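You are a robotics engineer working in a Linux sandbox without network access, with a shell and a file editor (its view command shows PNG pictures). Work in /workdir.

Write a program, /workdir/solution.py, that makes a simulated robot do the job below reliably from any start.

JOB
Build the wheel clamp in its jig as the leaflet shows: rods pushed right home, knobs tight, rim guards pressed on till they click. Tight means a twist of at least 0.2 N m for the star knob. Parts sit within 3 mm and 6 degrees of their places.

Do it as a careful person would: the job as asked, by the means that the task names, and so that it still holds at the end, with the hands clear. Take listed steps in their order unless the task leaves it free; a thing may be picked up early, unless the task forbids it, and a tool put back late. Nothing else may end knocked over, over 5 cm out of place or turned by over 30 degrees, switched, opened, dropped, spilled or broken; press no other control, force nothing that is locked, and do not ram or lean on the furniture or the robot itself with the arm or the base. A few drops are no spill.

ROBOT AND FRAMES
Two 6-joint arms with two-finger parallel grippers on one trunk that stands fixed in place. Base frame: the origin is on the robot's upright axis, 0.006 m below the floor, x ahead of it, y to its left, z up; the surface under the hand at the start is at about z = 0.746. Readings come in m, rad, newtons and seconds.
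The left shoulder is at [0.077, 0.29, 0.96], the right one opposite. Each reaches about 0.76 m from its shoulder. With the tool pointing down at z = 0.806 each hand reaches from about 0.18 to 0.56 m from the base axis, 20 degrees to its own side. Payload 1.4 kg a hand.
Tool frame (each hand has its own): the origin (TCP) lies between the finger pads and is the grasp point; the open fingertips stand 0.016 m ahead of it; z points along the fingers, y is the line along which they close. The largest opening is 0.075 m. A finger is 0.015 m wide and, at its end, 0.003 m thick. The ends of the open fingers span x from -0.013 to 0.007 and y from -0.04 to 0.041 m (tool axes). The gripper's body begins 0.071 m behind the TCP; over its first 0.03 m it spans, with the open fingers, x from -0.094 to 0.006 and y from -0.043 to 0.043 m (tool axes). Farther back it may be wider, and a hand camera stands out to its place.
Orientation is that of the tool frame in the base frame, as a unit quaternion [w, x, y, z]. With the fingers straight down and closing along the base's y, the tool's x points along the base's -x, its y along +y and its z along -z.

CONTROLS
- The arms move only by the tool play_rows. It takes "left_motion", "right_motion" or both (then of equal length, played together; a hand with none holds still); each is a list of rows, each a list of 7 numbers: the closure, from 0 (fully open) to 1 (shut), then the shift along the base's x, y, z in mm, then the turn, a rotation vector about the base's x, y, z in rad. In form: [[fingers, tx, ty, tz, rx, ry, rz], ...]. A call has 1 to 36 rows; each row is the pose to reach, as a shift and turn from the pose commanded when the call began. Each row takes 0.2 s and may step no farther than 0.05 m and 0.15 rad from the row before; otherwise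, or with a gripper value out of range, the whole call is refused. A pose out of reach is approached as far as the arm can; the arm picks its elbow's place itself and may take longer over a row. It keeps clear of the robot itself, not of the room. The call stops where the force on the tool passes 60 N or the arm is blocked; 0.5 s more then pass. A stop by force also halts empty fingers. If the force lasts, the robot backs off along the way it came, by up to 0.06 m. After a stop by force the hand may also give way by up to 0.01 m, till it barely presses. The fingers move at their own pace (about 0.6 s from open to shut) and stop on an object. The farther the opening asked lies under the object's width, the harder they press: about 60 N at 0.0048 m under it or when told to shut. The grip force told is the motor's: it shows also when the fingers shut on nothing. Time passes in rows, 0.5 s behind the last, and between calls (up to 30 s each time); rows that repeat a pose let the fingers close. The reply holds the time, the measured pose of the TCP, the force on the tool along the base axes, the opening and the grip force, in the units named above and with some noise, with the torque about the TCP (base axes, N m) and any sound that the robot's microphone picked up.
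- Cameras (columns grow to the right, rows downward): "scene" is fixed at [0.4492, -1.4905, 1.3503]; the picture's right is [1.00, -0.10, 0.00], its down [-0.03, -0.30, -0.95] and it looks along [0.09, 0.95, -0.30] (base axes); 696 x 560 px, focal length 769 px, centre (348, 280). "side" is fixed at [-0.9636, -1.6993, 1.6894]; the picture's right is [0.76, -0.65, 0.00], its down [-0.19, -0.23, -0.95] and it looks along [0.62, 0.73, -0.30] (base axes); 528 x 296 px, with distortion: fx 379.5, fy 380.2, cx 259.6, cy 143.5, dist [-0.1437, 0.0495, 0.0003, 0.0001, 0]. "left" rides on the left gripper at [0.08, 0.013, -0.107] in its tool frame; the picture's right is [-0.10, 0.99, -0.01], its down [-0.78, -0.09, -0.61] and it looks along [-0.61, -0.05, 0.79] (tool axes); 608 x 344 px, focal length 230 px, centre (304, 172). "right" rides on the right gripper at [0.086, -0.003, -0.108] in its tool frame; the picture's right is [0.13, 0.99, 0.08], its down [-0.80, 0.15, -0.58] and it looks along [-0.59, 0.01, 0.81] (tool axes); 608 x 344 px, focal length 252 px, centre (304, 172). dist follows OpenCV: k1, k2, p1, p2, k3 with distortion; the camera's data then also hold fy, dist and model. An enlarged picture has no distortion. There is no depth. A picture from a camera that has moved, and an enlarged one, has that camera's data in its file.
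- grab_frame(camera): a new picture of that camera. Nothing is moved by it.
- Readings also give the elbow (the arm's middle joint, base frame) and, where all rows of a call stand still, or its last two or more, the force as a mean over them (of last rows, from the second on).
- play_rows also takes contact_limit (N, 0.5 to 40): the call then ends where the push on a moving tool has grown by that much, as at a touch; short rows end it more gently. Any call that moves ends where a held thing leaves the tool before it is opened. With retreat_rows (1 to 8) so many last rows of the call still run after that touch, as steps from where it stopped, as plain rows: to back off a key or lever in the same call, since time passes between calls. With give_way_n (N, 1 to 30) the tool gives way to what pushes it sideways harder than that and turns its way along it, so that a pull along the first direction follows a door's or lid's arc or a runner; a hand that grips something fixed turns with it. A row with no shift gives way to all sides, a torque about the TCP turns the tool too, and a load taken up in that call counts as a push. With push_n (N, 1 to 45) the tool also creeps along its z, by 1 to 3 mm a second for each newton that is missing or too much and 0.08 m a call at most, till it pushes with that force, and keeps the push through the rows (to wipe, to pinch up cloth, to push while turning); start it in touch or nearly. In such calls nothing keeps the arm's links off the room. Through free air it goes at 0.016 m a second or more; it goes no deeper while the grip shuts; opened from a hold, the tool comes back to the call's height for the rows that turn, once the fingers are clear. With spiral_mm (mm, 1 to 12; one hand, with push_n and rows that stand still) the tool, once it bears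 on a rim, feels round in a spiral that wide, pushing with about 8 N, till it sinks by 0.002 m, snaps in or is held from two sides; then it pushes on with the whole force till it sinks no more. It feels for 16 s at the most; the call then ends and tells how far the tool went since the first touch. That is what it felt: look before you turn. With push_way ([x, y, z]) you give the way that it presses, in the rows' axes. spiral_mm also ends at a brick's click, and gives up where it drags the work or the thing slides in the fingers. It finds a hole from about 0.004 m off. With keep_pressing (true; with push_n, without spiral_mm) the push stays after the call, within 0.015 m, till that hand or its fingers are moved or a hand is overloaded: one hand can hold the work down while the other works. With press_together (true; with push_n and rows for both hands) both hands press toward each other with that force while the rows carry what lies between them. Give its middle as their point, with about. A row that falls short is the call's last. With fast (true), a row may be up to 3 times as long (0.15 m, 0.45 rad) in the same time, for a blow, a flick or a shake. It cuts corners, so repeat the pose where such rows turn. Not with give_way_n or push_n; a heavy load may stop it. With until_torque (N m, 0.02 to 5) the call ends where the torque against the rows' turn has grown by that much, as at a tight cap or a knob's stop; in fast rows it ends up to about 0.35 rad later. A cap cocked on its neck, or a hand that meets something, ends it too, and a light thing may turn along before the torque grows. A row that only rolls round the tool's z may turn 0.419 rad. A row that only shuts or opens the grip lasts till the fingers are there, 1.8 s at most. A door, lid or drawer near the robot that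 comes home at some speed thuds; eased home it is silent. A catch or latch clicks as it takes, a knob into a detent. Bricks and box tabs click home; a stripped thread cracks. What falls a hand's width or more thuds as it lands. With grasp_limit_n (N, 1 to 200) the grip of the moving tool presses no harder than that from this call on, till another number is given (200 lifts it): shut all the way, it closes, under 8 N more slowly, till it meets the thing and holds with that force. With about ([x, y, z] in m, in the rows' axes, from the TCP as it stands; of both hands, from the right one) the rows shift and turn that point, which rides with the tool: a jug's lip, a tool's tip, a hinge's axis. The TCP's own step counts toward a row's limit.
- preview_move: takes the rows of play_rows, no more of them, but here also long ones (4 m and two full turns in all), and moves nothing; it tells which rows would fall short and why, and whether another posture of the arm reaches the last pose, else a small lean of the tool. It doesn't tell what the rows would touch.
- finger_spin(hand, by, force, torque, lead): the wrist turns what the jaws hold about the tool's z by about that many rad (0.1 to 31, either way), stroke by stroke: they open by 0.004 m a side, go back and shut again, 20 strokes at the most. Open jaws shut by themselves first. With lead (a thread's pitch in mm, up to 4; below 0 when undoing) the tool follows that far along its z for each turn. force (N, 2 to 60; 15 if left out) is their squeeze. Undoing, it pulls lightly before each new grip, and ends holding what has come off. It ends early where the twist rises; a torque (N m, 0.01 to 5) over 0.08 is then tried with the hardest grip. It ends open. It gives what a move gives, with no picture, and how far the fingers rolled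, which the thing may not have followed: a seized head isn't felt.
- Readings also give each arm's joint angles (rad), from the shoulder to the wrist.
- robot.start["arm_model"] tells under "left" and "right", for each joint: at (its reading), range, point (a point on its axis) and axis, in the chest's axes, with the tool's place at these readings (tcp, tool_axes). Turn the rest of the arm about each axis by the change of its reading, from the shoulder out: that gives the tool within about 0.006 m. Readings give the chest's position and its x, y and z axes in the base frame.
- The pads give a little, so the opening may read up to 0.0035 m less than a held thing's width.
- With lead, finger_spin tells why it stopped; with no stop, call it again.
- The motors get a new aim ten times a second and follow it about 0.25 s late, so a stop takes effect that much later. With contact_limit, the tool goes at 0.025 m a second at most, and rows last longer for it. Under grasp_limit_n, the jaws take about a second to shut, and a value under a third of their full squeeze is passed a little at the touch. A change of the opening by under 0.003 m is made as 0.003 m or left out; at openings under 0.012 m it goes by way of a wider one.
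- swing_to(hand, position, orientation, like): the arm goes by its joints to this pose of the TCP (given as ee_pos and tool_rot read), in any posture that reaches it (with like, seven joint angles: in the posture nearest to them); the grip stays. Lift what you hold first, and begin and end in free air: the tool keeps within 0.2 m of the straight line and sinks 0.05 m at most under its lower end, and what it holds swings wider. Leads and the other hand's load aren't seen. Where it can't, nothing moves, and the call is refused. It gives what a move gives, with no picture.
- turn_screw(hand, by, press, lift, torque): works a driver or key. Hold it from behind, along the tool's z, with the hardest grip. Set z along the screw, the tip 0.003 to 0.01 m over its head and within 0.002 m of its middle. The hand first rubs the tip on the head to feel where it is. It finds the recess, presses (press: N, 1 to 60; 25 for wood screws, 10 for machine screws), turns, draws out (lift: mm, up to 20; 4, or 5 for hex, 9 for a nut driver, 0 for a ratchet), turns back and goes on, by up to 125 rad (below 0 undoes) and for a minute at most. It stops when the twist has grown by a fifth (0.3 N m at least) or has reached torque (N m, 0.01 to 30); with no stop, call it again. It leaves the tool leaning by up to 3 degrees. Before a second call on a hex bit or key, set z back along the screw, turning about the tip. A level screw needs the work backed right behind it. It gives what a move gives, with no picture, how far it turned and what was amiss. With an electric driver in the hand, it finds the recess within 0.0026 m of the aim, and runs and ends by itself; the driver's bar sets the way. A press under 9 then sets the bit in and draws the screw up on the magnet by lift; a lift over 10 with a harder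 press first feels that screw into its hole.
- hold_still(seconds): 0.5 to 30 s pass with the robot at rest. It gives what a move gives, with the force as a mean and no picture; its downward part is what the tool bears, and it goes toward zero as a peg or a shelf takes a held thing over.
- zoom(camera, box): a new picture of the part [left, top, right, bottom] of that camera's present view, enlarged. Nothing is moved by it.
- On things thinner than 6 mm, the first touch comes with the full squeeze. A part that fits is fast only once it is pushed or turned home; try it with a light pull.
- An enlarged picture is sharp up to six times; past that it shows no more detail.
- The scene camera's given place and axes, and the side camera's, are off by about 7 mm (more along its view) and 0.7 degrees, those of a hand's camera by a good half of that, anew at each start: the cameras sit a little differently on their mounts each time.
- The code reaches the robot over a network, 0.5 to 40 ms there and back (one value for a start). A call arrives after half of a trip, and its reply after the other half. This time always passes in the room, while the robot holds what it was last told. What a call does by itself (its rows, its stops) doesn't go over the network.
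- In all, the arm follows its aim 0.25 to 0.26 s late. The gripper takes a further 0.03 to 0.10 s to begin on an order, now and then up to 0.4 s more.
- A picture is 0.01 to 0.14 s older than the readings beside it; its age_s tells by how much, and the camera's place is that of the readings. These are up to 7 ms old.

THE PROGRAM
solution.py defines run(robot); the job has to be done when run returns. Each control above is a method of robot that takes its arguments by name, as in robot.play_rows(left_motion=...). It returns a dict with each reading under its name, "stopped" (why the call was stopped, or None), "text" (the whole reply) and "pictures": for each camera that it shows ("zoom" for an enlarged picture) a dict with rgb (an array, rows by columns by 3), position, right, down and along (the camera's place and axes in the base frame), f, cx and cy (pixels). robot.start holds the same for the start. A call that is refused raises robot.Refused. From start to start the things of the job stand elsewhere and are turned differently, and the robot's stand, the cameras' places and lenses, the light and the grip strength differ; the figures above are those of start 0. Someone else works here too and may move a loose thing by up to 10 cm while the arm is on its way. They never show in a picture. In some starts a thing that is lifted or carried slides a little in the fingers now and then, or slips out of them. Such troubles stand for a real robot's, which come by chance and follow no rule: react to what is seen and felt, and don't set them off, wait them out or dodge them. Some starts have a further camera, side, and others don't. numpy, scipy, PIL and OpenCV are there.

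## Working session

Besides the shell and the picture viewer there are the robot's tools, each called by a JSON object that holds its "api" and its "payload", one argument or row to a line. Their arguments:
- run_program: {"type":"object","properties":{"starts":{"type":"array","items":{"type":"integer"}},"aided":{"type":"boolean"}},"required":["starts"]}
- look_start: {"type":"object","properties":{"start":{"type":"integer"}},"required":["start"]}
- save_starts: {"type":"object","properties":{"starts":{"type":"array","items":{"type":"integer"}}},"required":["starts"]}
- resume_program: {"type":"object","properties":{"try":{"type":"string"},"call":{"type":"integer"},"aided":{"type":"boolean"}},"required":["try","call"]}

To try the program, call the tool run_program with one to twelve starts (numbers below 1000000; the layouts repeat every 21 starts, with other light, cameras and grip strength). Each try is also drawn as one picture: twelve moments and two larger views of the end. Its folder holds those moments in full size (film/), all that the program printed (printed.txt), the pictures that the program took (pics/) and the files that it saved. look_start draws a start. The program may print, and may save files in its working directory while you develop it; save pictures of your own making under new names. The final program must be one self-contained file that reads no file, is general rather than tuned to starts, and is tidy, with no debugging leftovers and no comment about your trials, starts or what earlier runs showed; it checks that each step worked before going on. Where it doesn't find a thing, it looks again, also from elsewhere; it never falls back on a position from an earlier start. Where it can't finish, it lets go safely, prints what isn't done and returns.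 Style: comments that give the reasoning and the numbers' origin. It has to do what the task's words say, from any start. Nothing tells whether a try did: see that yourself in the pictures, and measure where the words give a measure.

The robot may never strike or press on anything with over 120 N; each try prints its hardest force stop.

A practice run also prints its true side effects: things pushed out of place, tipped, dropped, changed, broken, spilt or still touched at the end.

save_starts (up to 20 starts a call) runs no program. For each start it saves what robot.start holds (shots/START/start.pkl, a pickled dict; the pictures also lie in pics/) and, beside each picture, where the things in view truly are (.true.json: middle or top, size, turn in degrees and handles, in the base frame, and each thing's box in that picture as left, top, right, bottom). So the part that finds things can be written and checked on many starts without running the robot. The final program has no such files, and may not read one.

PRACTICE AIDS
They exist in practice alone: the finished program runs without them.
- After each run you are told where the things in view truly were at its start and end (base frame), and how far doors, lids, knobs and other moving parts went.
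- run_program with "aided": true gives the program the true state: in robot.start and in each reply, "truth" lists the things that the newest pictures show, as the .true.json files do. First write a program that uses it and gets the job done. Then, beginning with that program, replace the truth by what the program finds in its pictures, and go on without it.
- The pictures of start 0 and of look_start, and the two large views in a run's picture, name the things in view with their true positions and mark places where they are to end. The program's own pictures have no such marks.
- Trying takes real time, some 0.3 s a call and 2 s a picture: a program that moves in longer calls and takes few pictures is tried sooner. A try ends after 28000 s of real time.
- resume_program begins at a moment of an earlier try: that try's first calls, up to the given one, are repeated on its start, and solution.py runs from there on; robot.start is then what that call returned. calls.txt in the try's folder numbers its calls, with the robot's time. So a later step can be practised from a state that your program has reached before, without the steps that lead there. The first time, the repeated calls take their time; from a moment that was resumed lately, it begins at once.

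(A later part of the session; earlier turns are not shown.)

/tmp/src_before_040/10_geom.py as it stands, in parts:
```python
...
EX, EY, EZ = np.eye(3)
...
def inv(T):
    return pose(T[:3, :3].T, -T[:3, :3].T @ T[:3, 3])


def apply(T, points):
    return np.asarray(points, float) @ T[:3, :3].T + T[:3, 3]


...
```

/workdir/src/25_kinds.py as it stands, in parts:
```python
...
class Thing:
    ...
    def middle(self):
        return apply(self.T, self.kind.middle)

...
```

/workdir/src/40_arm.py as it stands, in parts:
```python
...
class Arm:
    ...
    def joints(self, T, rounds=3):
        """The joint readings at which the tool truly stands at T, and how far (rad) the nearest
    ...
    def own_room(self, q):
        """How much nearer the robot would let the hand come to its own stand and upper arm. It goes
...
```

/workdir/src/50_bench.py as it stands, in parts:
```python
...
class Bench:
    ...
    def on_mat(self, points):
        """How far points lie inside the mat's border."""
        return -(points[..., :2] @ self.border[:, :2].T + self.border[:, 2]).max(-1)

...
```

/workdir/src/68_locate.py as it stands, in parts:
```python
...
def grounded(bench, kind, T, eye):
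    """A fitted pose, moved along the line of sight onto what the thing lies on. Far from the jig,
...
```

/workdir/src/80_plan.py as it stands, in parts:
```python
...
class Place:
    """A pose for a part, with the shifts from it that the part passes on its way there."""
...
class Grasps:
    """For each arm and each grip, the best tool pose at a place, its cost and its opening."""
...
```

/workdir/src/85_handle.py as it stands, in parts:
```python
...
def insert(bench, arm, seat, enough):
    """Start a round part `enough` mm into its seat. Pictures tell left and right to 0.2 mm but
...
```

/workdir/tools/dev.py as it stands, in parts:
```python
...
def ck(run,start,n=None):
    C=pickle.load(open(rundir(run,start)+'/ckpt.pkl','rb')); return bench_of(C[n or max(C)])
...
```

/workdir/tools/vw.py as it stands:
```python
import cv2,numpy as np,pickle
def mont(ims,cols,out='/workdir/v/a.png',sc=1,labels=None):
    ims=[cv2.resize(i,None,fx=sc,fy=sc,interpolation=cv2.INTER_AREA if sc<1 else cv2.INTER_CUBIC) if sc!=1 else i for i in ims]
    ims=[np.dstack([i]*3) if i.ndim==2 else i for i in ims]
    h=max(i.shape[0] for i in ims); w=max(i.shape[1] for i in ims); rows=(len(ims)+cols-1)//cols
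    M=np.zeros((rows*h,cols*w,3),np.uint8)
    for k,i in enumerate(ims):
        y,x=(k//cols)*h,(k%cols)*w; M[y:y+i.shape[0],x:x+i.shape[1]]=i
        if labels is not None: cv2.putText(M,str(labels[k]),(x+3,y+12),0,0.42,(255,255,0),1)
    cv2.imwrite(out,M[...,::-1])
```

```bash
cd /workdir && cat src/68_locate.py src/70_survey.py; cat exp/hook.py exp/full.py exp/res.py; cat tools/ed.py
```

```text
def levelled(kind, T):
    """A fitted pose, set flat on a face if it is within 5 degrees of that."""
    up = kind.rests[np.argmin(np.abs(kind.rests[:, 2, 2] - T[2, 2])), 2, :3]
    if abs(up[2]) < 0.9:
        twins = spin(2, [heading(T[2]) - heading(up)]) if kind.round else kind.twins
        T = max(T @ twins, key=lambda twin: twin[2, :3] @ up)
    return turned(T, arc(T[:3, :3] @ up, EZ), apply(T, kind.middle)) if angle(T[2, :3], up) < 5 * DEG else T


def shelves_under(bench, points, within):
    """For each point, the height of the table or of a shelf that is `within` mm of being under it."""
    heights = np.full(len(points), bench.table)
    for other in bench.things:
        if other.name in SHELVES:
            top = bench.table + SHELVES[other.name] * bench.scale
            heights[other.distance(points * [1, 1, 0] + (top - 2) * EZ, 10) < within] = top
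    return heights


def grounded(bench, kind, T, eye):
    """A fitted pose, moved along the line of sight onto what the thing lies on. Far from the jig,
    where the arms were measured, a camera's height is off by up to 4 mm."""
    middle = apply(T, kind.middle)
    if kind.name == 'guide rod':
        # Pictures give its height only to some 8 mm, but it lies as low as its supports allow.
        level, along = unit(T[:3, 2] * [1, 1, 0]), np.linspace(*kind.shape.bounds[:, 2], 61)
        slopes = np.linspace(-0.1, 0.1, 101)
        lows = (shelves_under(bench, middle + along[:, None] * level, -1) - slopes[:, None] * along).max(1)
        rises, most = lows.min(keepdims=True) + kind.shape.bounds[1, 0] - middle[2], 11
        resting = turned(T, arc(T[:3, 2], unit(level + slopes[lows.argmin()] * EZ)), middle)
    else:
        levels = np.r_[bench.table, shelves_under(bench, kind.balls(T)[:, :3], 1)]
        rises, most, resting = levels - apply(T, kind.shape.corners)[:, 2].min(), 6, T
    rise, sight = rises[np.abs(rises).argmin()], unit(eye - middle)
    if abs(rise) > most and rises[0] < 0:
        return T
    return shifted(resting, rise * (sight / sight[2] if sight[2] > 0.6 else EZ))


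def right_way_round(bench, T, view):
    """The end bracket's outline is the same both ways round. On one long side it has steel caps,
    which are far brighter than the black face, and on the other bores, which are darker."""
    def brightness(points):
        points = [(side * x, face * HALF_WIDTH['end bracket'], BORE_Z + z) for x, z, _ in points for side in (-1, 1)]
        pixels = view.project(apply(T, np.array(points) * bench.scale))
        x, y = np.clip(np.round(pixels), 0, view.size - 1).astype(int).T
        return view.rgb[y, x].mean() + 8

    face = np.sign((view.eye - T[:3, 3]) @ T[:3, 1])
    return (brightness(circle(3) + BORE_X * EX) > 1.25 * brightness(circle(3) + 12 * EX)) == (face > 0)


def best_fit(bench, thing, views, reach, fresh=False):
    """The best fit of a thing within `reach` mm of where it is believed to be. With `fresh`, its
    height is not known well, and a small one may also lie on another face."""
    kind, middle, view = thing.kind, thing.middle, views[0]
    others = bench.hulls(thing, middle)
    prior = spread((0.6 * reach, 0.6 * reach, 6 if fresh else 2.5), np.array([1.5, 1.5, 15]) * DEG)
    if kind.name == 'guide rod':
        fits = [fit_rod(kind.shape, thing.T, views, prior, reach, others)]
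    else:
        sight = unit(middle - view.eye)
        poses = [shifted(turned(thing.T, turn * reach * DEG * EZ, middle), depth * reach * sight)
                 for depth in (-0.8, -0.4, 0, 0.4, 0.8) for turn in (-0.4, 0, 0.4)]
        for rest in kind.rests if fresh and kind.name not in POCKET_Y else ():
            rest = at(*-apply(rest, kind.middle)[:2]) @ rest
            headings = spin(2, np.arange(0, kind.period(rest), 12 * DEG))
            poses += list(at(*middle[:2], thing.corners[:, 2].min()) @ headings @ rest)
        starts = sorted((found for T in poses for found in slide(kind.shape, T, view, reach, 2, others, 2)), key=rating)
        fits = [refine(kind.shape, refine(kind.shape, T, views, prior, others, 2).T, views, prior, others, 2, T)
                for T in [thing.T] + [T for _, T in starts[-9:]]]
        # The coarse stage can mistake one ring of a round part for the next, so one fit skips it.
        fits.append(refine(kind.shape, thing.T, views, prior, others))
    if kind.name == 'star knob':
        # The edges of the black rack and holder can pass for a good part of a knob's outline.
        for fit in fits:
            fit.score -= 2 * max(shows_mat(view, kind.shape, fit.T, others) - 0.03, 0)
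    fit = max(fits, key=lambda fit: fit.score)
    fit.T = levelled(kind, fit.T)
    if kind.round:
        fit.T[:3, :3] = rot(arc(thing.T[:3, 2], fit.T[:3, 2])) @ thing.T[:3, :3]
    for view in views: view.log['fits'].append((thing.name, fit.T))  #D
    P('  locate', thing.name, '%.2f' % fit.score, fit.count, tw(twist_to(thing.T, fit.T)), 'dz %.1f' % (fit.T - grounded(bench, kind, fit.T, view.eye))[2, 3], terr(Thing(kind, fit.T)))  #D
    return fit


def locate(bench, thing, views, reach, fresh=False):
    """Measure the pose of a thing; False if it is not there. Steel that mirrors the mat has faint
    edges, so less proof is asked of a claw that is right where it was."""
    fit = best_fit(bench, thing, views, reach, fresh)
    unmoved = thing.name == 'clamp claw' and norm((apply(fit.T, thing.kind.middle) - thing.middle)[:2]) < 5
    if fit.score < FOUND * (0.65 if unmoved else 1):
        return False
    thing.T = grounded(bench, thing.kind, fit.T, views[0].eye) if fresh else fit.T
    return True


# Survey postures: distance of the tool from the arm's base, its lean, and the arm's turns
# outwards (degrees). Together they show each spot within reach in two pictures or more.
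SURVEY = ((200, -8, (35, 0, -35)), (300, -5, (-55, -20, 15, 50)), (420, 5, (28, 3, -22, -47)),
          (490, 12, (-25, 10)))
# What is on the bench. Large things come first, so that bits of them are not taken for small ones.
STOCK = {'leaflet': 1, 'holder': 1, 'sliding bracket': 1, 'head carriage': 1, 'rack': 1,
         'guide rod': 2, 'end bracket': 1, 'rim guard': 4, 'clamp claw': 4, 'star knob': 2}


def survey(bench, offset=0):
    views = []
    for arm in bench.arms:
        bench.park(bench.other(arm))
        for reach, lean, headings in SURVEY:
            for turn in np.sign(arm.base[1, 3]) * np.add(headings, offset) * DEG:
                tools = np.array([arm.base @ spin(2, turn) @ at(r) @ facing(0, (lean + more) * DEG)
                                  for r in range(reach, reach - 200, -25) for more in (0, 8)])
                tools[:, 2, 3] = bench.table + 170
                good = (arm.joints(tools)[1] > 0.05) & (bench.leeway(arm, tools) > 20)
                if good.any():
                    bench.travel(arm, tools[good][0])
                    views.append(arm.look())
    return views


def likeness(sights, used):
    """A cost for lines of sight that are within 40 degrees of those used before."""
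    return sum(6 * np.maximum(0.7 - np.linalg.norm(sights - sight, axis=1), 0) for sight in used)


def look_round(bench, points, count):
    """Pictures of a patch of the bench, from sides as unlike as can be."""
    views, middle = [], points.mean(0)
    for _ in range(count):
        used = [unit(view.eye - middle) for view in views]
        arm = bench.face(None, middle[None] + 40 * EZ, lambda sights: likeness(sights, used) - 2 * sights[:, 2])
        views.append(arm.look(points, 30))
    return views


def side_view(bench, rod, arms, ends, used):
    """A picture of one half of a rod, from the side: it is too long to be seen well all at once."""
    def dislike(sights):
        return 4 * np.abs(sights @ rod.T[:3, 2]) + 6 * np.abs(sights[:, 2] - 0.65) + 2 * likeness(sights, used)

    halves = {end: apply(rod.T, np.linspace(0, end * (rod.shape.bounds[1, 2] + 25), 12)[:, None] * EZ) for end in ends}
    end = min(ends, key=lambda end: min(bench.vantage(arm, rod, halves[end][5:], dislike)[0] for arm in arms or bench.arms))
    view = bench.face(rod, halves[end][5:], dislike, arms).look(halves[end], 35)
    view.end = end
    return view


def inspect_rod(bench, rod, arms=None, views=()):
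    """Measure a rod's pose from two sides, till two sightings of its ends agree, or one agrees
    with what was believed. False if it is not there."""
    views, ends = list(views), (-1, 1)
    for _ in range(4):
        views.append(side_view(bench, rod, arms, ends, [-view.T[:3, 2] for view in views]))
        ends = [-views[-1].end]
        if len(views) > 1:
            fit = max((best_fit(bench, rod, [view, views[-1]], 16, fresh=True) for view in views[:-1]),
                      key=lambda fit: (fit.score > FOUND, fit.count, fit.score))
            if fit.score > FOUND:
                slid = abs((fit.T - rod.T)[:3, 3] @ rod.T[:3, 2])
                rod.T = grounded(bench, rod.kind, fit.T, views[0].eye)
                if fit.count > (slid > 12):
                    return True
    return False


def inspect(bench, thing):
    """Look at a supposed part from one side after another, till a picture bears out the pose
    that those before it gave. False if it is not there."""
    if thing.name == 'guide rod':
        return inspect_rod(bench, thing)
    used = []
    for _ in range(3):
        # The end bracket's way round shows on its long sides.
        liked = 4 * thing.T[:3, 1] if thing.name == 'end bracket' else EZ
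        arm = bench.face(thing, thing.marks, lambda sights: likeness(sights, used) - np.abs(sights @ liked))
        view = arm.look(thing.corners, 18)
        used.append(unit(view.eye - thing.middle))
        fit = best_fit(bench, thing, [view], 18, fresh=True)
        if fit.score < FOUND / 2:
            break
        change = apply(fit.T, thing.kind.middle) - thing.middle
        thing.T = grounded(bench, thing.kind, fit.T, view.eye)
        if fit.score > FOUND and norm(change[:2]) < 12 and abs(change[2]) < 6:
            if thing.name == 'end bracket' and not right_way_round(bench, thing.T, view):
                thing.T = thing.T @ spin(2, math.pi)
            return True
    return False


def register(bench, candidates, tries):
    """Add the first of some candidates to the bench that proves to be there."""
    for thing in itertools.islice(candidates, tries):
        if thing.name in SHELVES:
            thing.T = at(*thing.T[:2, 3], bench.table) @ spin(2, heading(thing.T[:3, 0]))
        with contextlib.suppress(Trouble):
            if not thing.loose or inspect(bench, thing) and not any(clash(thing, other) for other in bench.things):
                bench.things.append(thing)
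                return True
    return False


def seek(bench, kind, near=None):
    """Find one more part of a kind, however it lies: round the place `near`, then all over."""
    bench.unseen = UNSEEN
    for attempt in range(near is None, 3):
        if attempt == 0:
            views = look_round(bench, circle(150) + [*near[:2], bench.table], 3)
        else:
            # A black part on a black plate shows only in enlarged pictures.
            views, near = survey(bench, 8 * (-1) ** attempt), None
            for plate in bench.things:
                if plate.name in ('jig', 'holder', 'rack'):
                    views += look_round(bench, plate.corners, 2)
        if register(bench, Search(bench, views).find(kind, kind.rests, near), 4):
            bench.unseen = 0
            return
    raise Trouble(f'a {kind.name} was not found')


def restock(bench):
    for name, count in STOCK.items():
        while bench.kinds[name].part and sum(thing.name == name for thing in bench.things) < count:
            seek(bench, bench.kinds[name])
    bench.unseen = 0


def take_stock(bench):
    search = Search(bench, survey(bench))
    bench.border = search.mat_border()
    bench.things = [thing for thing in bench.things if thing.name not in STOCK]
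    for name, count in STOCK.items():
        # Claws and knobs are laid out upright as a rule; fallen ones are sought if some are missing.
        kind = bench.kinds[name]
        candidates = search.find(kind, kind.rests if name == 'rim guard' else kind.rests[:1])
        for _ in range(count):
            register(bench, candidates, 2)
    restock(bench)
# ---- dev hooks ----
import pickle, time, traceback, base64, zlib
np.set_printoptions(suppress=True,precision=2,linewidth=200)
LOG=[]; PLAY=[]; CKPT={}
class Rec:
    def __init__(s,robot): s.r=robot; s.start=robot.start; s.Refused=robot.Refused; s.n=0; s.clock=0; s.last=robot.start; s.truth=robot.start.get('truth')
    def __getattr__(s,k):
        def f(**kw):
            r=getattr(s.r,k)(**kw); s.n+=1; s.clock=r.get('clock',s.clock); s.last=r
            if r.get('truth') and r.get('pictures'): s.truth=r['truth']
            extra=[l for l in r['text'].split('\n') if l and not l.startswith(('left_','right_','left joints','right joints','clock','chest','stops so far','head pan'))]
            if extra and not r.get('pictures'): print('   #%d'%s.n,k,extra)
            return r
        return f
def P(*a): print('[%d %.0fs]'%(ROBOT.n,ROBOT.clock),*a)
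def tw(t): return np.r_[t[:3],t[3:]/DEG]
_look=Arm.look
def look(self,*a,**k):
    v=_look(self,*a,**k); v.n=ROBOT.n
    LOG.append(dict(n=v.n,side=self.side,f=v.f,c=v.centre+.5,T=v.T,reading=v.reading,gap=self.gap,mount=self.mount,truth=ROBOT.last.get('truth'),fits=[])); v.log=LOG[-1]
    return v
Arm.look=look
def dev_run(body):
    def run(robot):
        global ROBOT
        ROBOT=Rec(robot); t=time.process_time()
        try: body(ROBOT)
        except Exception: print(traceback.format_exc())
        P('end; cpu %.0f'%(time.process_time()-t))
        pickle.dump(LOG,open('log.pkl','wb')); pickle.dump(PLAY,open('play.pkl','wb')); pickle.dump(CKPT,open('ckpt.pkl','wb')); print('\n'*3000)
    return run
_play=Arm.play
def play(self,aims,**k):
    try: _play(self,aims,**k)
    finally: PLAY.append(dict(n=ROBOT.n,side=self.side,aim=self.aim,reading=self.reading,force=self.force,torque=self.torque,gap=self.gap))
Arm.play=play
def state_of(b):
    return dict(firm=[s.firm for s in b.seats],lost=[t.lost for t in b.things],done=[k for k,s in enumerate(b.seats) if s.done],table=b.table,scale=b.scale,border=b.border,unseen=b.unseen,things=[(t.name,t.T,t.seat and b.seats.index(t.seat)) for t in b.things],
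        arms=[dict(errors=a.errors,told_mount=a.told_mount,palette=a.palette,aim=a.aim,opening=a.opening,hold=a.hold,load=a.load and b.things.index(a.load)) for a in b.arms],
        wide=[dict(f=a.wide['f'],cx=a.wide['cx'],cy=a.wide['cy'],shape=np.shape(a.wide['rgb'])) for a in b.arms])
def ckpt(b,tag): CKPT[ROBOT.n]=pickle.loads(pickle.dumps(state_of(b))); P('CKPT',tag)
def restore(robot):
    states=pickle.loads(zlib.decompress(base64.b64decode(BLOB)))
    c=min(states,key=lambda c:norm(np.subtract(c.get('key',0),robot.start['left_ee_pos']+robot.start['right_ee_pos'])))
    if 'key' not in c: robot.start['pictures']={s:dict(w,rgb=np.zeros(w['shape'],np.uint8),right=EX,down=EY,along=EZ,position=EX) for s,w in zip(('right','left'),c['wide'])}
    b=Bench(robot); b.table,b.scale,b.border,b.unseen=c['table'],c['scale'],c['border'],c['unseen']; b.kinds=make_kinds(b.scale)
    b.things=[Thing(b.kinds[n],T) for n,T,_ in c['things']]; b.jig=b.things[0]; b.seats=make_seats(b)
    for t,(_,_,k) in zip(b.things,c['things']):
        if k is not None: t.seat=b.seats[k]; t.seat.thing=t; t.seat.done=k in c.get('done',[k])
    for s,f in zip(b.seats,c.get('firm',[])): s.firm=f
    for t,f in zip(b.things,c.get('lost',[])): t.lost=f
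    for a,d in zip(b.arms,c['arms']):
        a.__dict__.update(d)
        if a.load is not None: a.load=b.things[a.load]
    return b
def true_of(th,truth=None):
    c=[t for t in truth or ROBOT.truth or [] if t['name']==th.name]
    return min(c,key=lambda t:norm(th.middle-1000*np.array(t['centre']))) if c else None
def terr(th):
    t=true_of(th); return (th.middle-1000*np.array(t['centre'])).round(1) if t else None
run=dev_run(run)
@dev_run
def run(robot):
    b=restore(robot); b.unseen=0
    try: free_hands(b)
    except Trouble as e: P('TROUBLE',e)
    for seat in [s for s in b.seats if not s.done][:COUNT]: persist(3,build_in,b,seat)
COUNT=1
def sub(p,a,b,n=1):
    import glob
    p=glob.glob('/workdir/src/%s*'%p)[0] if '/' not in p else p
    s=open(p).read(); assert a in s,(p,a); open(p,'w').write(s.replace(a,b) if n==0 else s.replace(a,b,n))
def func(p,name,new):
    """replace top-level def/class or method `name`"""
    import glob,re
    p=glob.glob('/workdir/src/%s*'%p)[0] if '/' not in p else p
    L=open(p).read().split('\n'); i=[k for k,l in enumerate(L) if re.match(r'\s*(def|class) %s\b'%name,l)]; assert len(i)==1,(p,name,i); i=i[0]
    ind=len(L[i])-len(L[i].lstrip()); j=i+1
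    while j<len(L) and (not L[j].strip() or len(L[j])-len(L[j].lstrip())>ind): j+=1
    if new:
        while not L[j-1].strip(): j-=1
    open(p,'w').write('\n'.join(L[:i]+(new.strip('\n').split('\n') if new else [])+L[j:]))
```

```bash
cd /workdir && cat tools/errs.py /tmp/t6.py tools/dev.py; cat src/20_shapes.py; ls runs | tail -30
```

```text
import glob,pickle
def errsets():
    S={}
    for f in sorted(glob.glob('/workdir/exp/state/*.pkl')): S[int(f.split('/')[-1][:-4])]=pickle.load(open(f,'rb'))
    for f in sorted(glob.glob('/workdir/runs/0[3-9]*/ckpt.pkl')):
        if int(f.split('/')[-2][:3])<39: continue
        C=pickle.load(open(f,'rb'))
        if C and min(C)<200 and len(C[min(C)]['things'])>18 and not C[min(C)]['done']: S[int(f.split('start')[1].split('/')[0])]=C[min(C)]
    return S
import sys; sys.path.insert(0,'/workdir/tools')
from dev import *; from errs import *
S=errsets(); E=[a for c in S.values() for a in c['arms']]; print(len(S))
for L in range(20):
    b=bench_of(S[max(k for k in S if k%21==L)]); b.unseen=0
    for t in b.things:
        if not t.loose: continue
        t.T=grounded(b,t.kind,t.T,t.middle+EZ); res=[]
        for i,c in enumerate(S.values()):
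            for a,d in zip(b.arms,c['arms']): a.errors,a.told_mount=d['errors'],d['told_mount']
            r='-'
            for ch,g in zip('SRD',(t.kind.grips,t.kind.rough,t.kind.drags)):
                if len(g.poses):
                    cost=Grasps(b,t,Place(t.T),g).costs.min()
                    if cost<1000: r=ch if r=='-' else r.upper()+ch; break
                    if cost<np.inf and r=='-': r=ch.lower()
            res.append(r)
            if i==2 and cost<3 and set(res)=={'S'} or i==7 and set(res)=={'S'}: break
        if set(res)!={'S'}: print(L,t.name,t.middle.round(),{r:res.count(r) for r in set(res)},flush=True)
import sys,glob,pickle,time; sys.path.insert(0,'/workdir/tools')
for _f in sorted(glob.glob('/workdir/src/*.py')): exec(compile(open(_f).read(),_f,'exec'))
from vw import mont
np.set_printoptions(suppress=True,precision=2,linewidth=170)
def overlay(view,items,others=(),k=1,im=None):
    im=cv2.resize(view.rgb,None,fx=k,fy=k,interpolation=cv2.INTER_CUBIC) if im is None else im
    for j,(sh,T) in enumerate(items):
        _,px,_,_=edge_samples(sh,T,view,others,most=900,spacing=4/k)
        for x,y in np.round((px+.5)*k-.5).astype(int): im[y,x]=[(255,0,255),(255,255,0),(0,255,255)][j%3]
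    return im
def rundir(run,start): return glob.glob(f'/workdir/runs/*{run if run!="S" else 14+int(start)//10}_start{start}')[0]
def load_views(d,tag=None,ns=None):
    out=[]
    files=sorted((f for f in glob.glob(d+'/pics/*.png') if '/000_' not in f),key=lambda f:int(f.split('/')[-1].split('_')[0])); log=pickle.load(open(d+'/log.pkl','rb'))
    for L,fn in zip(log,files[-len(log):]):
        if (tag is None or L.get('tag')==tag) and (ns is None or L['n'] in ns):
            rgb=cv2.imread(fn)[...,::-1].copy()
            v=View(rgb,L['f'],*L['c'],L['T'],[h.moved(inv(L['mount']),1.2) for h in finger_hulls(L['gap'])]); v.log=L; v.n=L['n']; v.arm=L['side']; out.append(v)
    return out
class ROB: start=pickle.load(open('/workdir/shots/0/start.pkl','rb'))
def load_bench(d):
    c=pickle.load(open(d+'/cal.pkl','rb')); b=Bench(ROB)
    for a,e,t in zip(b.arms,c['errors'],c['told']): a.errors=e; a.told_mount=t
    j=c['jig']; b.table,b.scale=j[2],j[4]; b.kinds=make_kinds(b.scale); b.jig=Thing(b.kinds['jig'],at(*j[:3])@spin(2,j[3]))
    b.things=[b.jig,Thing(b.kinds['leaflet'],b.jig.T@at(x=170)),Thing(b.kinds['stand'],np.eye(4))]; b.cal=c
    return b
def tw(t): return np.r_[t[:3],t[3:]/DEG]
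def log_truth(d):
    T={}
    for L in pickle.load(open(d+'/log.pkl','rb')):
        for t in L.get('truth') or []: T[(t['name'],round(t['centre'][0]*100),round(t['centre'][1]*100))]=t
    return list(T.values())
def bench_of(c):
    b=Bench(ROB); b.table,b.scale,b.border,b.unseen=c['table'],c['scale'],c['border'],c['unseen']; b.kinds=make_kinds(b.scale)
    b.things=[Thing(b.kinds[n],T) for n,T,_ in c['things']]; b.jig=b.things[0]; b.seats=make_seats(b)
    for t,(_,_,k) in zip(b.things,c['things']):
        if k is not None: t.seat=b.seats[k]; t.seat.thing=t; t.seat.done=k in c.get('done',[k])
    for a,d in zip(b.arms,c['arms']):
        a.__dict__.update(d); a.reading=a.aim
        if a.load is not None: a.load=b.things[a.load]
    return b
def state(s): return bench_of(pickle.load(open(f'/workdir/exp/state/{s}.pkl','rb')))
def P(*a): print(*a)
def ck(run,start,n=None):
    C=pickle.load(open(rundir(run,start)+'/ckpt.pkl','rb')); return bench_of(C[n or max(C)])
def show(run,start,ns,cols=2,sc=1):
    d=rundir(run,start); C=pickle.load(open(d+'/ckpt.pkl','rb')); kinds=make_kinds(C[max(C)]['scale']) if C else state(int(start)%21).kinds
    V=load_views(d,ns=ns); import os
    if os.path.exists('/workdir/v/a.png'): os.remove('/workdir/v/a.png')
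    mont([overlay(v,[(kinds[n].shape,T) for n,T in v.log['fits']]) for v in V],cols,labels=[v.n for v in V],sc=sc)


# ---------------------------------------------------------------------------------------------
# The things of the job. Their dimensions are measured from enlarged pictures of the kit. Kits
# differ in size by some percent as a whole; that factor is found when the jig is measured.
# ---------------------------------------------------------------------------------------------

# Jig frame: on the table under the blue pocket, x along the pockets, y towards the black one.
POCKET_Y = {'end bracket': 121.96, 'head carriage': 0.0, 'sliding bracket': -121.76}
HALF_WIDTH = {'end bracket': 16.65, 'head carriage': 25.1, 'sliding bracket': 16.65}
PLATE_TOP, POCKET_FLOOR, POCKET_TOP = 7.72, 31.74, 37.98
# Bracket frame: the middle of its underside, with the jig's axes when it is seated.
BRACKET_TOP, BORE_X, BORE_Z, EAR_HOLE_X, STUD_TOP = 29.0, 37.3, 15.2, 73.1, 42.5
# Round parts have z along their axis, from the end that goes on first; a rod from its middle.
ROD_RADIUS, ROD_HALF = 6.4, 158.0
CLAW_PIN, CLAW_SHOULDER, CLAW_LENGTH = 17.8, 49.8, 61.0
GUARD_RADIUS, GUARD_LENGTH = 8.83, 21.37
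KNOB_HEIGHT = 28.4


def jig_shape():
    shape = Shape()
    # The plate's edges are rounded, so it only hides things and is not fitted.
    shape.hulls.append(Hull([rectangle(66, 157.6, z) for z in (0, PLATE_TOP - 0.3)]))
    for name, y in POCKET_Y.items():
        half, centre = HALF_WIDTH[name] + 0.52, y * EY
        shape.hulls.append(Hull([rectangle(52.94, half, z) + centre for z in (0, POCKET_FLOOR)]))
        shape.mark(rectangle(46.58, half - 0.35, POCKET_FLOOR + 0.43) + centre, EZ)
        walls = ((54.2, half - 0.13, PLATE_TOP), (half, 52.94, POCKET_FLOOR)) * 2
        for k, (inner, length, foot) in enumerate(walls):
            section = ((inner, foot), (inner + 6.26, PLATE_TOP), (inner + 6.26, POCKET_TOP),
                       (inner + 1.98, POCKET_TOP), (inner, POCKET_TOP - 2.77))
            shape.loft([apply(at(y=y) @ spin(2, k * 90 * DEG), [(x, end, z) for x, z in section])
                        for end in (length, -length)])
    for x, y in itertools.product((-55.87, 55.87), (-63.81, 61.05)):
        shape.lathe([(5.43, PLATE_TOP), (5.43, 10.47), (5.08, 10.82)], at(x, y), n=6)
    return shape


def holder_shape():
    shape = Shape()
    shape.block(44.7, 104.5, 1.2, 7.4)
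    shape.block(14.7, 93, 7.4, 27.8, x=20.6)
    for y in np.arange(-1.5, 2) * 52.3:
        shape.mark(circle(5.2, 27.8) + [20.6, y, 0], EZ)
    for screw in rectangle(38.5, 98.3, 0):
        shape.hulls.append(Hull([circle(3, z, 6) + screw for z in (7.4, 9.6)]))
    return shape


def rack_shape():
    shape = Shape()
    shape.block(6.9, 94.4, 0, 3.8)
    for y in (-101.6, 101.6):
        shape.block(36.8, 7.2, 0, 12.7, y=y)
        for x in (-32.2, -13.9, 13.9, 32.2):
            shape.block(1.6, 7.2, 12.7, 17.9, x, y)
    return shape


def leaflet_shape():
    """An A3 sheet in the plane x = 0, with some of its stand behind it."""
    shape = Shape()
    sheet = np.array([(0, -211, 0), (0, 211, 0), (0, 211, 300), (0, -211, 300)], float)
    shape.mark(sheet, -EX)
    shape.hulls.append(Hull([sheet, sheet + 20 * EX]))
    return shape


def bracket_shape(name):
    shape, half = Shape(), HALF_WIDTH[name]
    shape.block(53.55, half, 0, BRACKET_TOP)
    for side in (-1, 1):
        bore = at(side * BORE_X, 0, BORE_Z) @ spin(0, -90 * DEG)
        shape.mark(apply(bore, circle(7.0, -half)), -EY)
        if name == 'end bracket':
            shape.lathe([(8.36, half), (8.36, half + 2.66)], bore)
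        else:
            shape.mark(apply(bore, circle(7.0, half)), EY)
        if name == 'head carriage':
            shape.lathe([(5.7, BRACKET_TOP), (5.7, 36.5), (5.2, 37)], at(side * 42.05))
        else:
            ear = [(53.55, -15.7), (82.3, -12.05), (88.6, -5.6)]
            ear += [(x, -y) for x, y in ear[::-1]]
            shape.loft([[(side * x, side * y, z) for x, y in ear] for z in (9.4, BRACKET_TOP)])
            shape.mark(circle(4.95, BRACKET_TOP) + side * EAR_HOLE_X * EX, EZ)
    if name != 'end bracket':
        shape.lathe([(3.1, BRACKET_TOP), (3.1, STUD_TOP - 0.5), (2.6, STUD_TOP)], n=24)
    return shape


def rod_shape():
    shape = Shape()
    shape.lathe([(4.3, -ROD_HALF), (ROD_RADIUS, 3.5 - ROD_HALF),
                 (ROD_RADIUS, ROD_HALF - 3.5), (4.3, ROD_HALF)])
    return shape


def claw_shape():
    shape = Shape()
    shape.lathe([(3.8, 0), (4.55, 1), (4.55, CLAW_PIN), (9.95, CLAW_PIN), (9.95, 22.1),
                 (9.55, 22.5), (7.81, 22.5), (7.81, 49.4), (7.4, CLAW_SHOULDER),
                 (4.69, CLAW_SHOULDER), (4.69, 59.4), (3.85, CLAW_LENGTH)])
    return shape


def guard_shape():
    shape = Shape()
    shape.lathe([(8.43, 0), (GUARD_RADIUS, 0.4), (GUARD_RADIUS, 13.84), (6.57, 15.73),
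                 (6.57, 17.57), (8.36, 19.37), (7.45, GUARD_LENGTH)], soft=(1,))
    shape.mark(circle(5.3), -EZ)
    return shape


def knob_shape():
    shape = Shape()
    shape.lathe([(8.26, 0.4), (8.26, 15.25)])
    star = 16.72 + 1.85 * np.cos(6 * np.arange(72) * 5 * DEG)
    levels = ((1, 15.25), (1, 25.5), (0.856, KNOB_HEIGHT))
    shape.loft([circle(k * star, z, 72) for k, z in levels], round_=True, soft=(1,), solid=False)
    shape.hulls.append(Hull([circle(k * 14.5, z, 12) for k, z in levels]))
    for lobes in spin(2, np.arange(3) * 60 * DEG):
        shape.hulls.append(Hull([apply(lobes, rectangle(17, 2.8, z)) for z in (15.25, 25.5)]))
    return shape


def finger_edges(gap):
    """The edges of the hand's own fingers that its camera sees, in the tool frame."""
    shape = Shape()
    wires = ([(7.0, 2.91, 15), (7.19, 7.61, -11.93), (7.45, 22.16, -47.3), (7.49, 23.65, -52)],
             [(-3.55, 0.03, 15.5), (-17.37, 0.08, 0), (-40, 1.67, -24.98)],
             [(5.5, 0.24, 16), (-2.55, 0.24, 16)], [(7, 0.3, 15.35), (7, 2.6, 15.35)])
    for wire, side in itertools.product(wires, (-1, 1)):
        points = (np.array(wire) + gap / 2 * EY) * [1, side, 1]
        shape.add_edges(points[:-1], points[1:], EX, EX)
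    return shape.finish()


# A finger is a wedge. At each z of the tool: the x of its thin far edge, and its thickness at
# the straight edge (x = 7) that faces the camera.
FINGER_Z, FINGER_FAR, FINGER_THICK = (-66, -16, 0, 16), (-109, -40, -20, -3.5), (30, 9.3, 5.6, 2.9)


def finger_hulls(gap):
    """Solids round the fingers and the palm: what the camera cannot see past."""
    sections = np.array([[(7.3, 0, z), (7.3, thick, z), (far, 0, z), (far, 3, z)]
                         for z, far, thick in zip(FINGER_Z, FINGER_FAR, FINGER_THICK)])
    hulls = [Hull((sections[k:k + 2] + gap / 2 * EY) * [1, side, 1])
             for k in range(3) for side in (-1, 1)]
    return hulls + [Hull([rectangle(54, 64, z) - 41 * EX for z in (-90, -66)])]


def hand_balls(gap, mount):
    """Balls (x, y, z, radius) that cover the fingers, the gripper's body and its camera."""
    balls = []
    for z in (15, 11, 6, 0, -7, -15, -25, -37, -50):
        radius = 1 + 0.08 * (15 - z)
        far, thick = np.interp(z, FINGER_Z, FINGER_FAR), np.interp(z, FINGER_Z, FINGER_THICK)
        inner, outer = gap / 2 + radius, gap / 2 + thick - radius / 2
        spots = [(6.5, inner), *np.linspace((6.5, outer), (far + 0.5, inner + 1), 3 + (z < 5))]
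        balls += [(x, side * y, z, radius) for x, y in spots for side in (-1, 1)]
    for y in np.linspace(-1, 1, 5) * max(40, gap / 2 + 16):
        balls += [(x, y, z, 13) for x, z in ((-86, -64), (-55, -70), (-25, -70), (4, -64), (6, -90))]
    # The camera is a cube of 24 mm behind its lens, on a thin bracket from the wrist.
    balls += [(*p, 6) for p in apply(mount, list(itertools.product((-8, 8), (-8, 8), (-4, -22))))]
    balls += [(*p, 10) for p in np.linspace(apply(mount, (0, 22, -20)), (5, 0, -122), 4)]
    balls += [(-44, 0, -115, 38), (-44, 0, -170, 50)]
    return np.array(balls)
040_start0
040_start1
040_start15
040_start16
040_start17
040_start19
040_start2
040_start3
040_start4
040_start5
040_start6
041_start15
042_start6
043_start11
043_start12
043_start13
043_start18
043_start19
043_start3
043_start7
043_start9
044_start11
045_start22
045_start23
045_start27
045_start29
045_start31
045_start32
045_start34
045_start35
```

```bash
cd /workdir && tools/lg 045 34 372 460 '' 190 | head -70; ls runs/045_start34 runs/045_start34/film
```

```text
[372] host 0.67 304 [-1.72 -0.16 0.33 0.24 0.56 0.48] slidi
[372] rod short 0.0 seen 1.8 score 0.45 1
[372] CKPT far guide rod
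[372] move guide rod [218. 55. 745.] right 5.0 25 ROUGH
[374] locate guide rod 0.39 0 [-5.85 -0.26 0.13 0. 0. 0.71] dz 0.1 None
[376] locate guide rod 0.37 2 [0.81 3.23 3.86 -0. 0. -0.13] dz 4.0 None
[376] move guide rod [212. 62. 745.] right 6.1 20 20 to [237. 63. 745.]
[378] locate guide rod 0.50 0 [1.99 0.07 -0.05 0. -0. -0.97] dz -0.0 None
[380] locate guide rod 0.49 1 [0.54 -3.49 1.94 -0. -0. 0.37] dz 1.9 None
[384] locate guide rod 0.44 0 [0.13 0. -0.05 0. 0. 0.26] dz -0.0 None
[388] locate guide rod 0.45 0 [0.05 0. -0.02 -0. -0. 0.14] dz -0.1 None
[390] DRAG [24.98 1.02 -0. ]
[390] lower above 2.9 behind 7.9 [2.5 4.7 13.4] [-0.16 0.5 ]
[395] dragged 14.1 [2.1 3.3 1.6]
[397] lower above 3.0 behind 2.3 [1.7 4.3 2.8] [-4.89 0.35]
 #398 play_rows ['heard: thud']
[398] lower above 2.5 behind 4.0 [-0.9 -0.5 4.5] [-4.79 0.15]
[401] locate guide rod 0.01 0 [0. 0. 0. 0. 0. 0.] dz -12.8 None
[401] TROUBLE a guide rod did not follow the fingers
runs/045_start34:
calls.txt
ckpt.pkl
film
film.png
log.pkl
pics
play.pkl
printed.txt
solution.py

runs/045_start34/film:
00_0s.png
01_57s.png
02_108s.png
03_172s.png
04_274s.png
05_416s.png
06_638s.png
07_829s.png
08_1021s.png
09_1258s.png
10_1472s.png
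11_1747s.png
```

```bash
cd /workdir && tools/show 045 34 374,376,380,384,388,396 3 0.8 && cat tools/show
```

```text
#!/usr/bin/env python3
# show RUN START n1,n2,.. [cols] [scale]
import sys; sys.path.insert(0,'/workdir/tools')
from dev import *
a=sys.argv; ns=[k for p in a[3].split(',') for k in (range(int(p.split('-')[0]),int(p.split('-')[-1])+1))]
show(a[1],a[2],ns,int(a[4]) if len(a)>4 else 2,float(a[5]) if len(a)>5 else 1)
```

View /workdir/v/a.png

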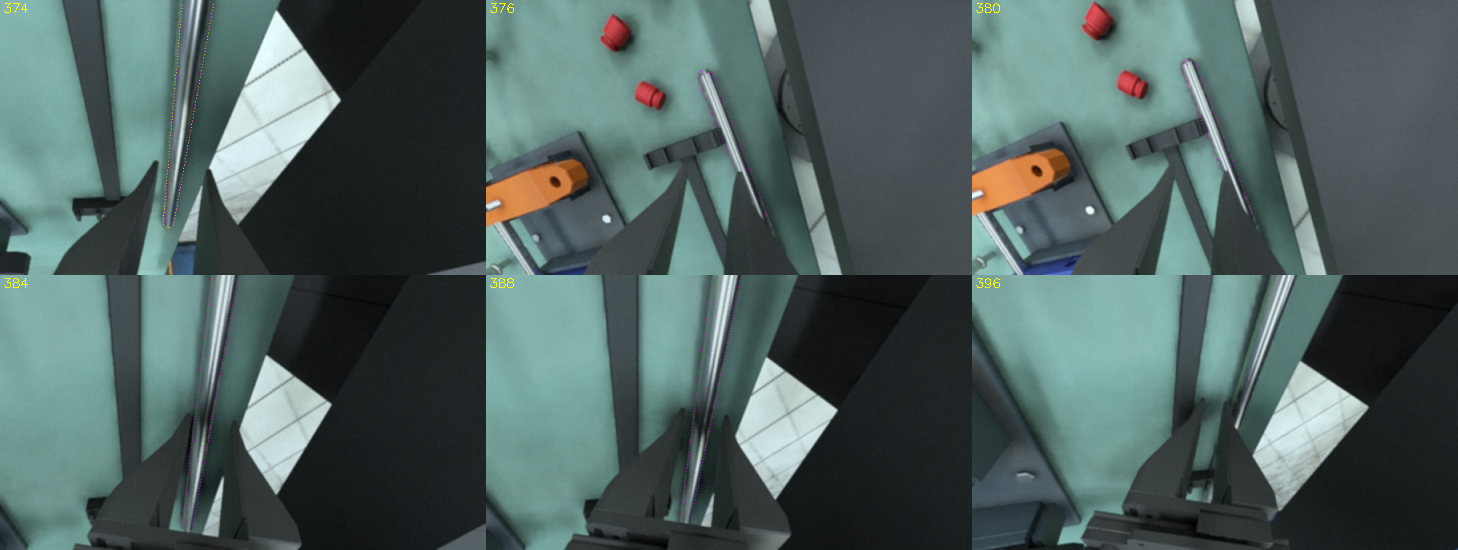

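```bash
cd /workdir && tools/lg 045 31 135 260 '' 170 | head -90
```

```text
[135] locate star knob 0.69 293 [-0.68 0.9 0.98 0.52 0.19 0.23] dz -0.2 None
[135] CKPT stock
[135] move rim guard [183. -282. 749.] right 8.2 23 ROUGH
[137] locate rim guard 0.57 400 [-0.84 1.82 2.12 -0. 0. -0.05] dz 2.1 None
[140] locate rim guard 0.57 400 [0.46 0.15 0.7 0. -0. 0.05] dz 2.8 None
[143] locate rim guard 0.52 327 [-0.27 0.05 -0.4 -0. 0. -0.32] dz 2.4 None
 #144 play_rows ['stopped in row 1 (right hand): the force on the tool passed its limit at 60 N (the readings are from after the stop); the commanded pose is now the meas
[144] TROUBLE the right arm did not get there (stopped in row 1 (right hand): the force on the tool passed its limit at 60 N (the readings are from after the stop); the c
 #145 play_rows ['heard: thud, thud']
[146] move rim guard [182. -280. 749.] right 11.3 22 ROUGH
[148] locate rim guard 0.08 397 [-9.62 -6.6 13.04 0. 0. 15.1 ] dz 0.0 None
[148] TROUBLE a rim guard is gone from its place
[158] locate rim guard 0.62 223 [10.87 -11.3 5.53 -24.63 87.31 0. ] dz 2.2 None
[160] locate rim guard 0.60 272 [0.29 0.03 3.22 0. 0. 0. ] dz 3.2 None
```

```bash
cd /workdir && tools/show 045 31 137,140,143,148 2 1 && tools/pf 045 31 137 146 && cat > /tmp/t7.py <<'EOF'
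import sys; sys.path.insert(0,'/workdir/tools')
from dev import *; from errs import *
b=ck('045',31,135); b.unseen=0
t=min((t for t in b.things if t.name=='rim guard'),key=lambda t:t.middle[0])
t.T=grounded(b,t.kind,t.T,t.middle+EZ)
print(t.T,b.table,b.on_mat(t.middle))
for g in (t.kind.grips,t.kind.rough):
    G=Grasps(b,t,Place(t.T),g)
    for k in np.argsort(G.costs.ravel())[:6]:
        a,j=np.unravel_index(k,G.costs.shape); T=G.tools[a,j]; arm=b.arms[a]
        print(a,j,'%.1f'%G.costs[a,j],'gc %.1f'%g.costs[j],'w %.1f'%g.widths[j],'z',T[:3,2],'y',T[:3,1],'mid in tool',apply(inv(T),t.middle),'own',arm.own_room(arm.joints(T)[0]), arm.joints(T)[0])
EOF
python3 /tmp/t7.py
```

```text
138 r [ 196.2 -279.5  783.7] lag [-0.2  0.5  1.5] F [-0.6 -0.3  1.5] gap 37.0
139 r [ 196.  -278.9  782. ] lag [-0.2  0.3  0.8] F [-1.6 -0.4  1.9] gap 37.0
141 r [ 192.3 -278.6  770.1] lag [0.6 0.3 1.2] F [-0.9 -1.2  0.4] gap 37.0
142 r [ 191.3 -278.6  769.8] lag [0.3 0.  1.7] F [ 0.5 -0.9  1. ] gap 37.0
144 r [ 188.1 -277.2  772.3] lag [0. 0. 0.] F [ 0.8 -1.4  1.5] gap 14.0
145 r [ 188.3 -277.4  772.2] lag [ 0.2 -0.2 -0.1] F [-0.4 -0.6  0. ] gap 27.8
146 r [ 207.6 -277.4  809.5] lag [ 1.7 -0.2 -2.8] F [ 0.1 -0.1 -1.7] gap 27.8
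[[  -0.01   -0.94   -0.33  186.14]
 [   0.      0.33   -0.94 -271.37]
 [   1.     -0.01    0.    748.83]
 [   0.      0.      0.      1.  ]] 739.7835563765667 11.639602220709662
0 89 3168.2 gc 1.0 w 21.9 z [-0.24  0.08 -0.97] y [0.33 0.94 0.  ] mid in tool [ 2.58  0.   11.33] own 2.6376704325842155 [-0.06  0.38  2.54  0.47 -0.09  0.24]
0 87 3176.4 gc 1.0 w 21.9 z [-0.24  0.08 -0.97] y [0.33 0.94 0.  ] mid in tool [ 2.46  0.   11.68] own 2.5652956579143193 [-0.06  0.38  2.54  0.47 -0.09  0.24]
0 85 3207.1 gc 1.0 w 21.9 z [-0.24  0.08 -0.97] y [0.33 0.94 0.  ] mid in tool [ 2.11  0.   11.8 ] own 2.2990976376029977 [-0.05  0.38  2.54  0.47 -0.09  0.24]
0 83 3249.7 gc 1.0 w 21.9 z [-0.24  0.08 -0.97] y [0.33 0.94 0.  ] mid in tool [ 1.66  0.   11.61] own 1.9310840944552439 [-0.05  0.38  2.54  0.47 -0.09  0.24]
0 81 3291.1 gc 1.0 w 21.9 z [-0.24  0.08 -0.97] y [0.33 0.94 0.  ] mid in tool [ 1.25  0.   11.08] own 1.5742574423954352 [-0.05  0.38  2.55  0.47 -0.09  0.24]
0 77 3317.6 gc 1.0 w 21.9 z [-0.24  0.08 -0.97] y [0.33 0.94 0.  ] mid in tool [ 1.04  0.   10.11] own 1.3469671114573742 [-0.05  0.38  2.55  0.46 -0.09  0.24]
0 394 8.2 gc 8.0 w 22.5 z [-0.38 -0.04 -0.92] y [ 0.44  0.87 -0.22] mid in tool [ 0.57  0.   19.26] own 9.333397257727626 [0.02 0.48 2.4  0.66 0.02 0.5 ]
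0 393 8.2 gc 8.0 w 22.5 z [-0.37 -0.01 -0.93] y [ 0.48  0.86 -0.2 ] mid in tool [-1.12  0.   18.81] own 5.25389914902172 [-0.01  0.46  2.43  0.64 -0.    0.49]
0 405 13.1 gc 2.0 w 18.4 z [-0.32  0.11 -0.94] y [0.33 0.94 0.  ] mid in tool [-0.74 -0.   13.3 ] own 7.347035716461107 [-0.07  0.45  2.47  0.56 -0.1   0.22]
0 429 13.3 gc 5.0 w 18.4 z [-0.32  0.11 -0.94] y [ 0.33  0.94 -0.  ] mid in tool [ 1.02  0.   16.39] own 9.916540821262089 [-0.07  0.45  2.46  0.58 -0.1   0.21]
0 430 13.3 gc 5.0 w 18.4 z [-0.32  0.11 -0.94] y [ 0.33  0.94 -0.  ] mid in tool [ 2.26  0.   16.5 ] own 11.053365867177916 [-0.07  0.45  2.45  0.58 -0.1   0.21]
0 431 13.5 gc 5.0 w 18.4 z [-0.32  0.11 -0.94] y [ 0.33  0.94 -0.  ] mid in tool [ 3.33  0.   16.19] own 11.904735686543177 [-0.07  0.46  2.45  0.58 -0.1   0.21]
```

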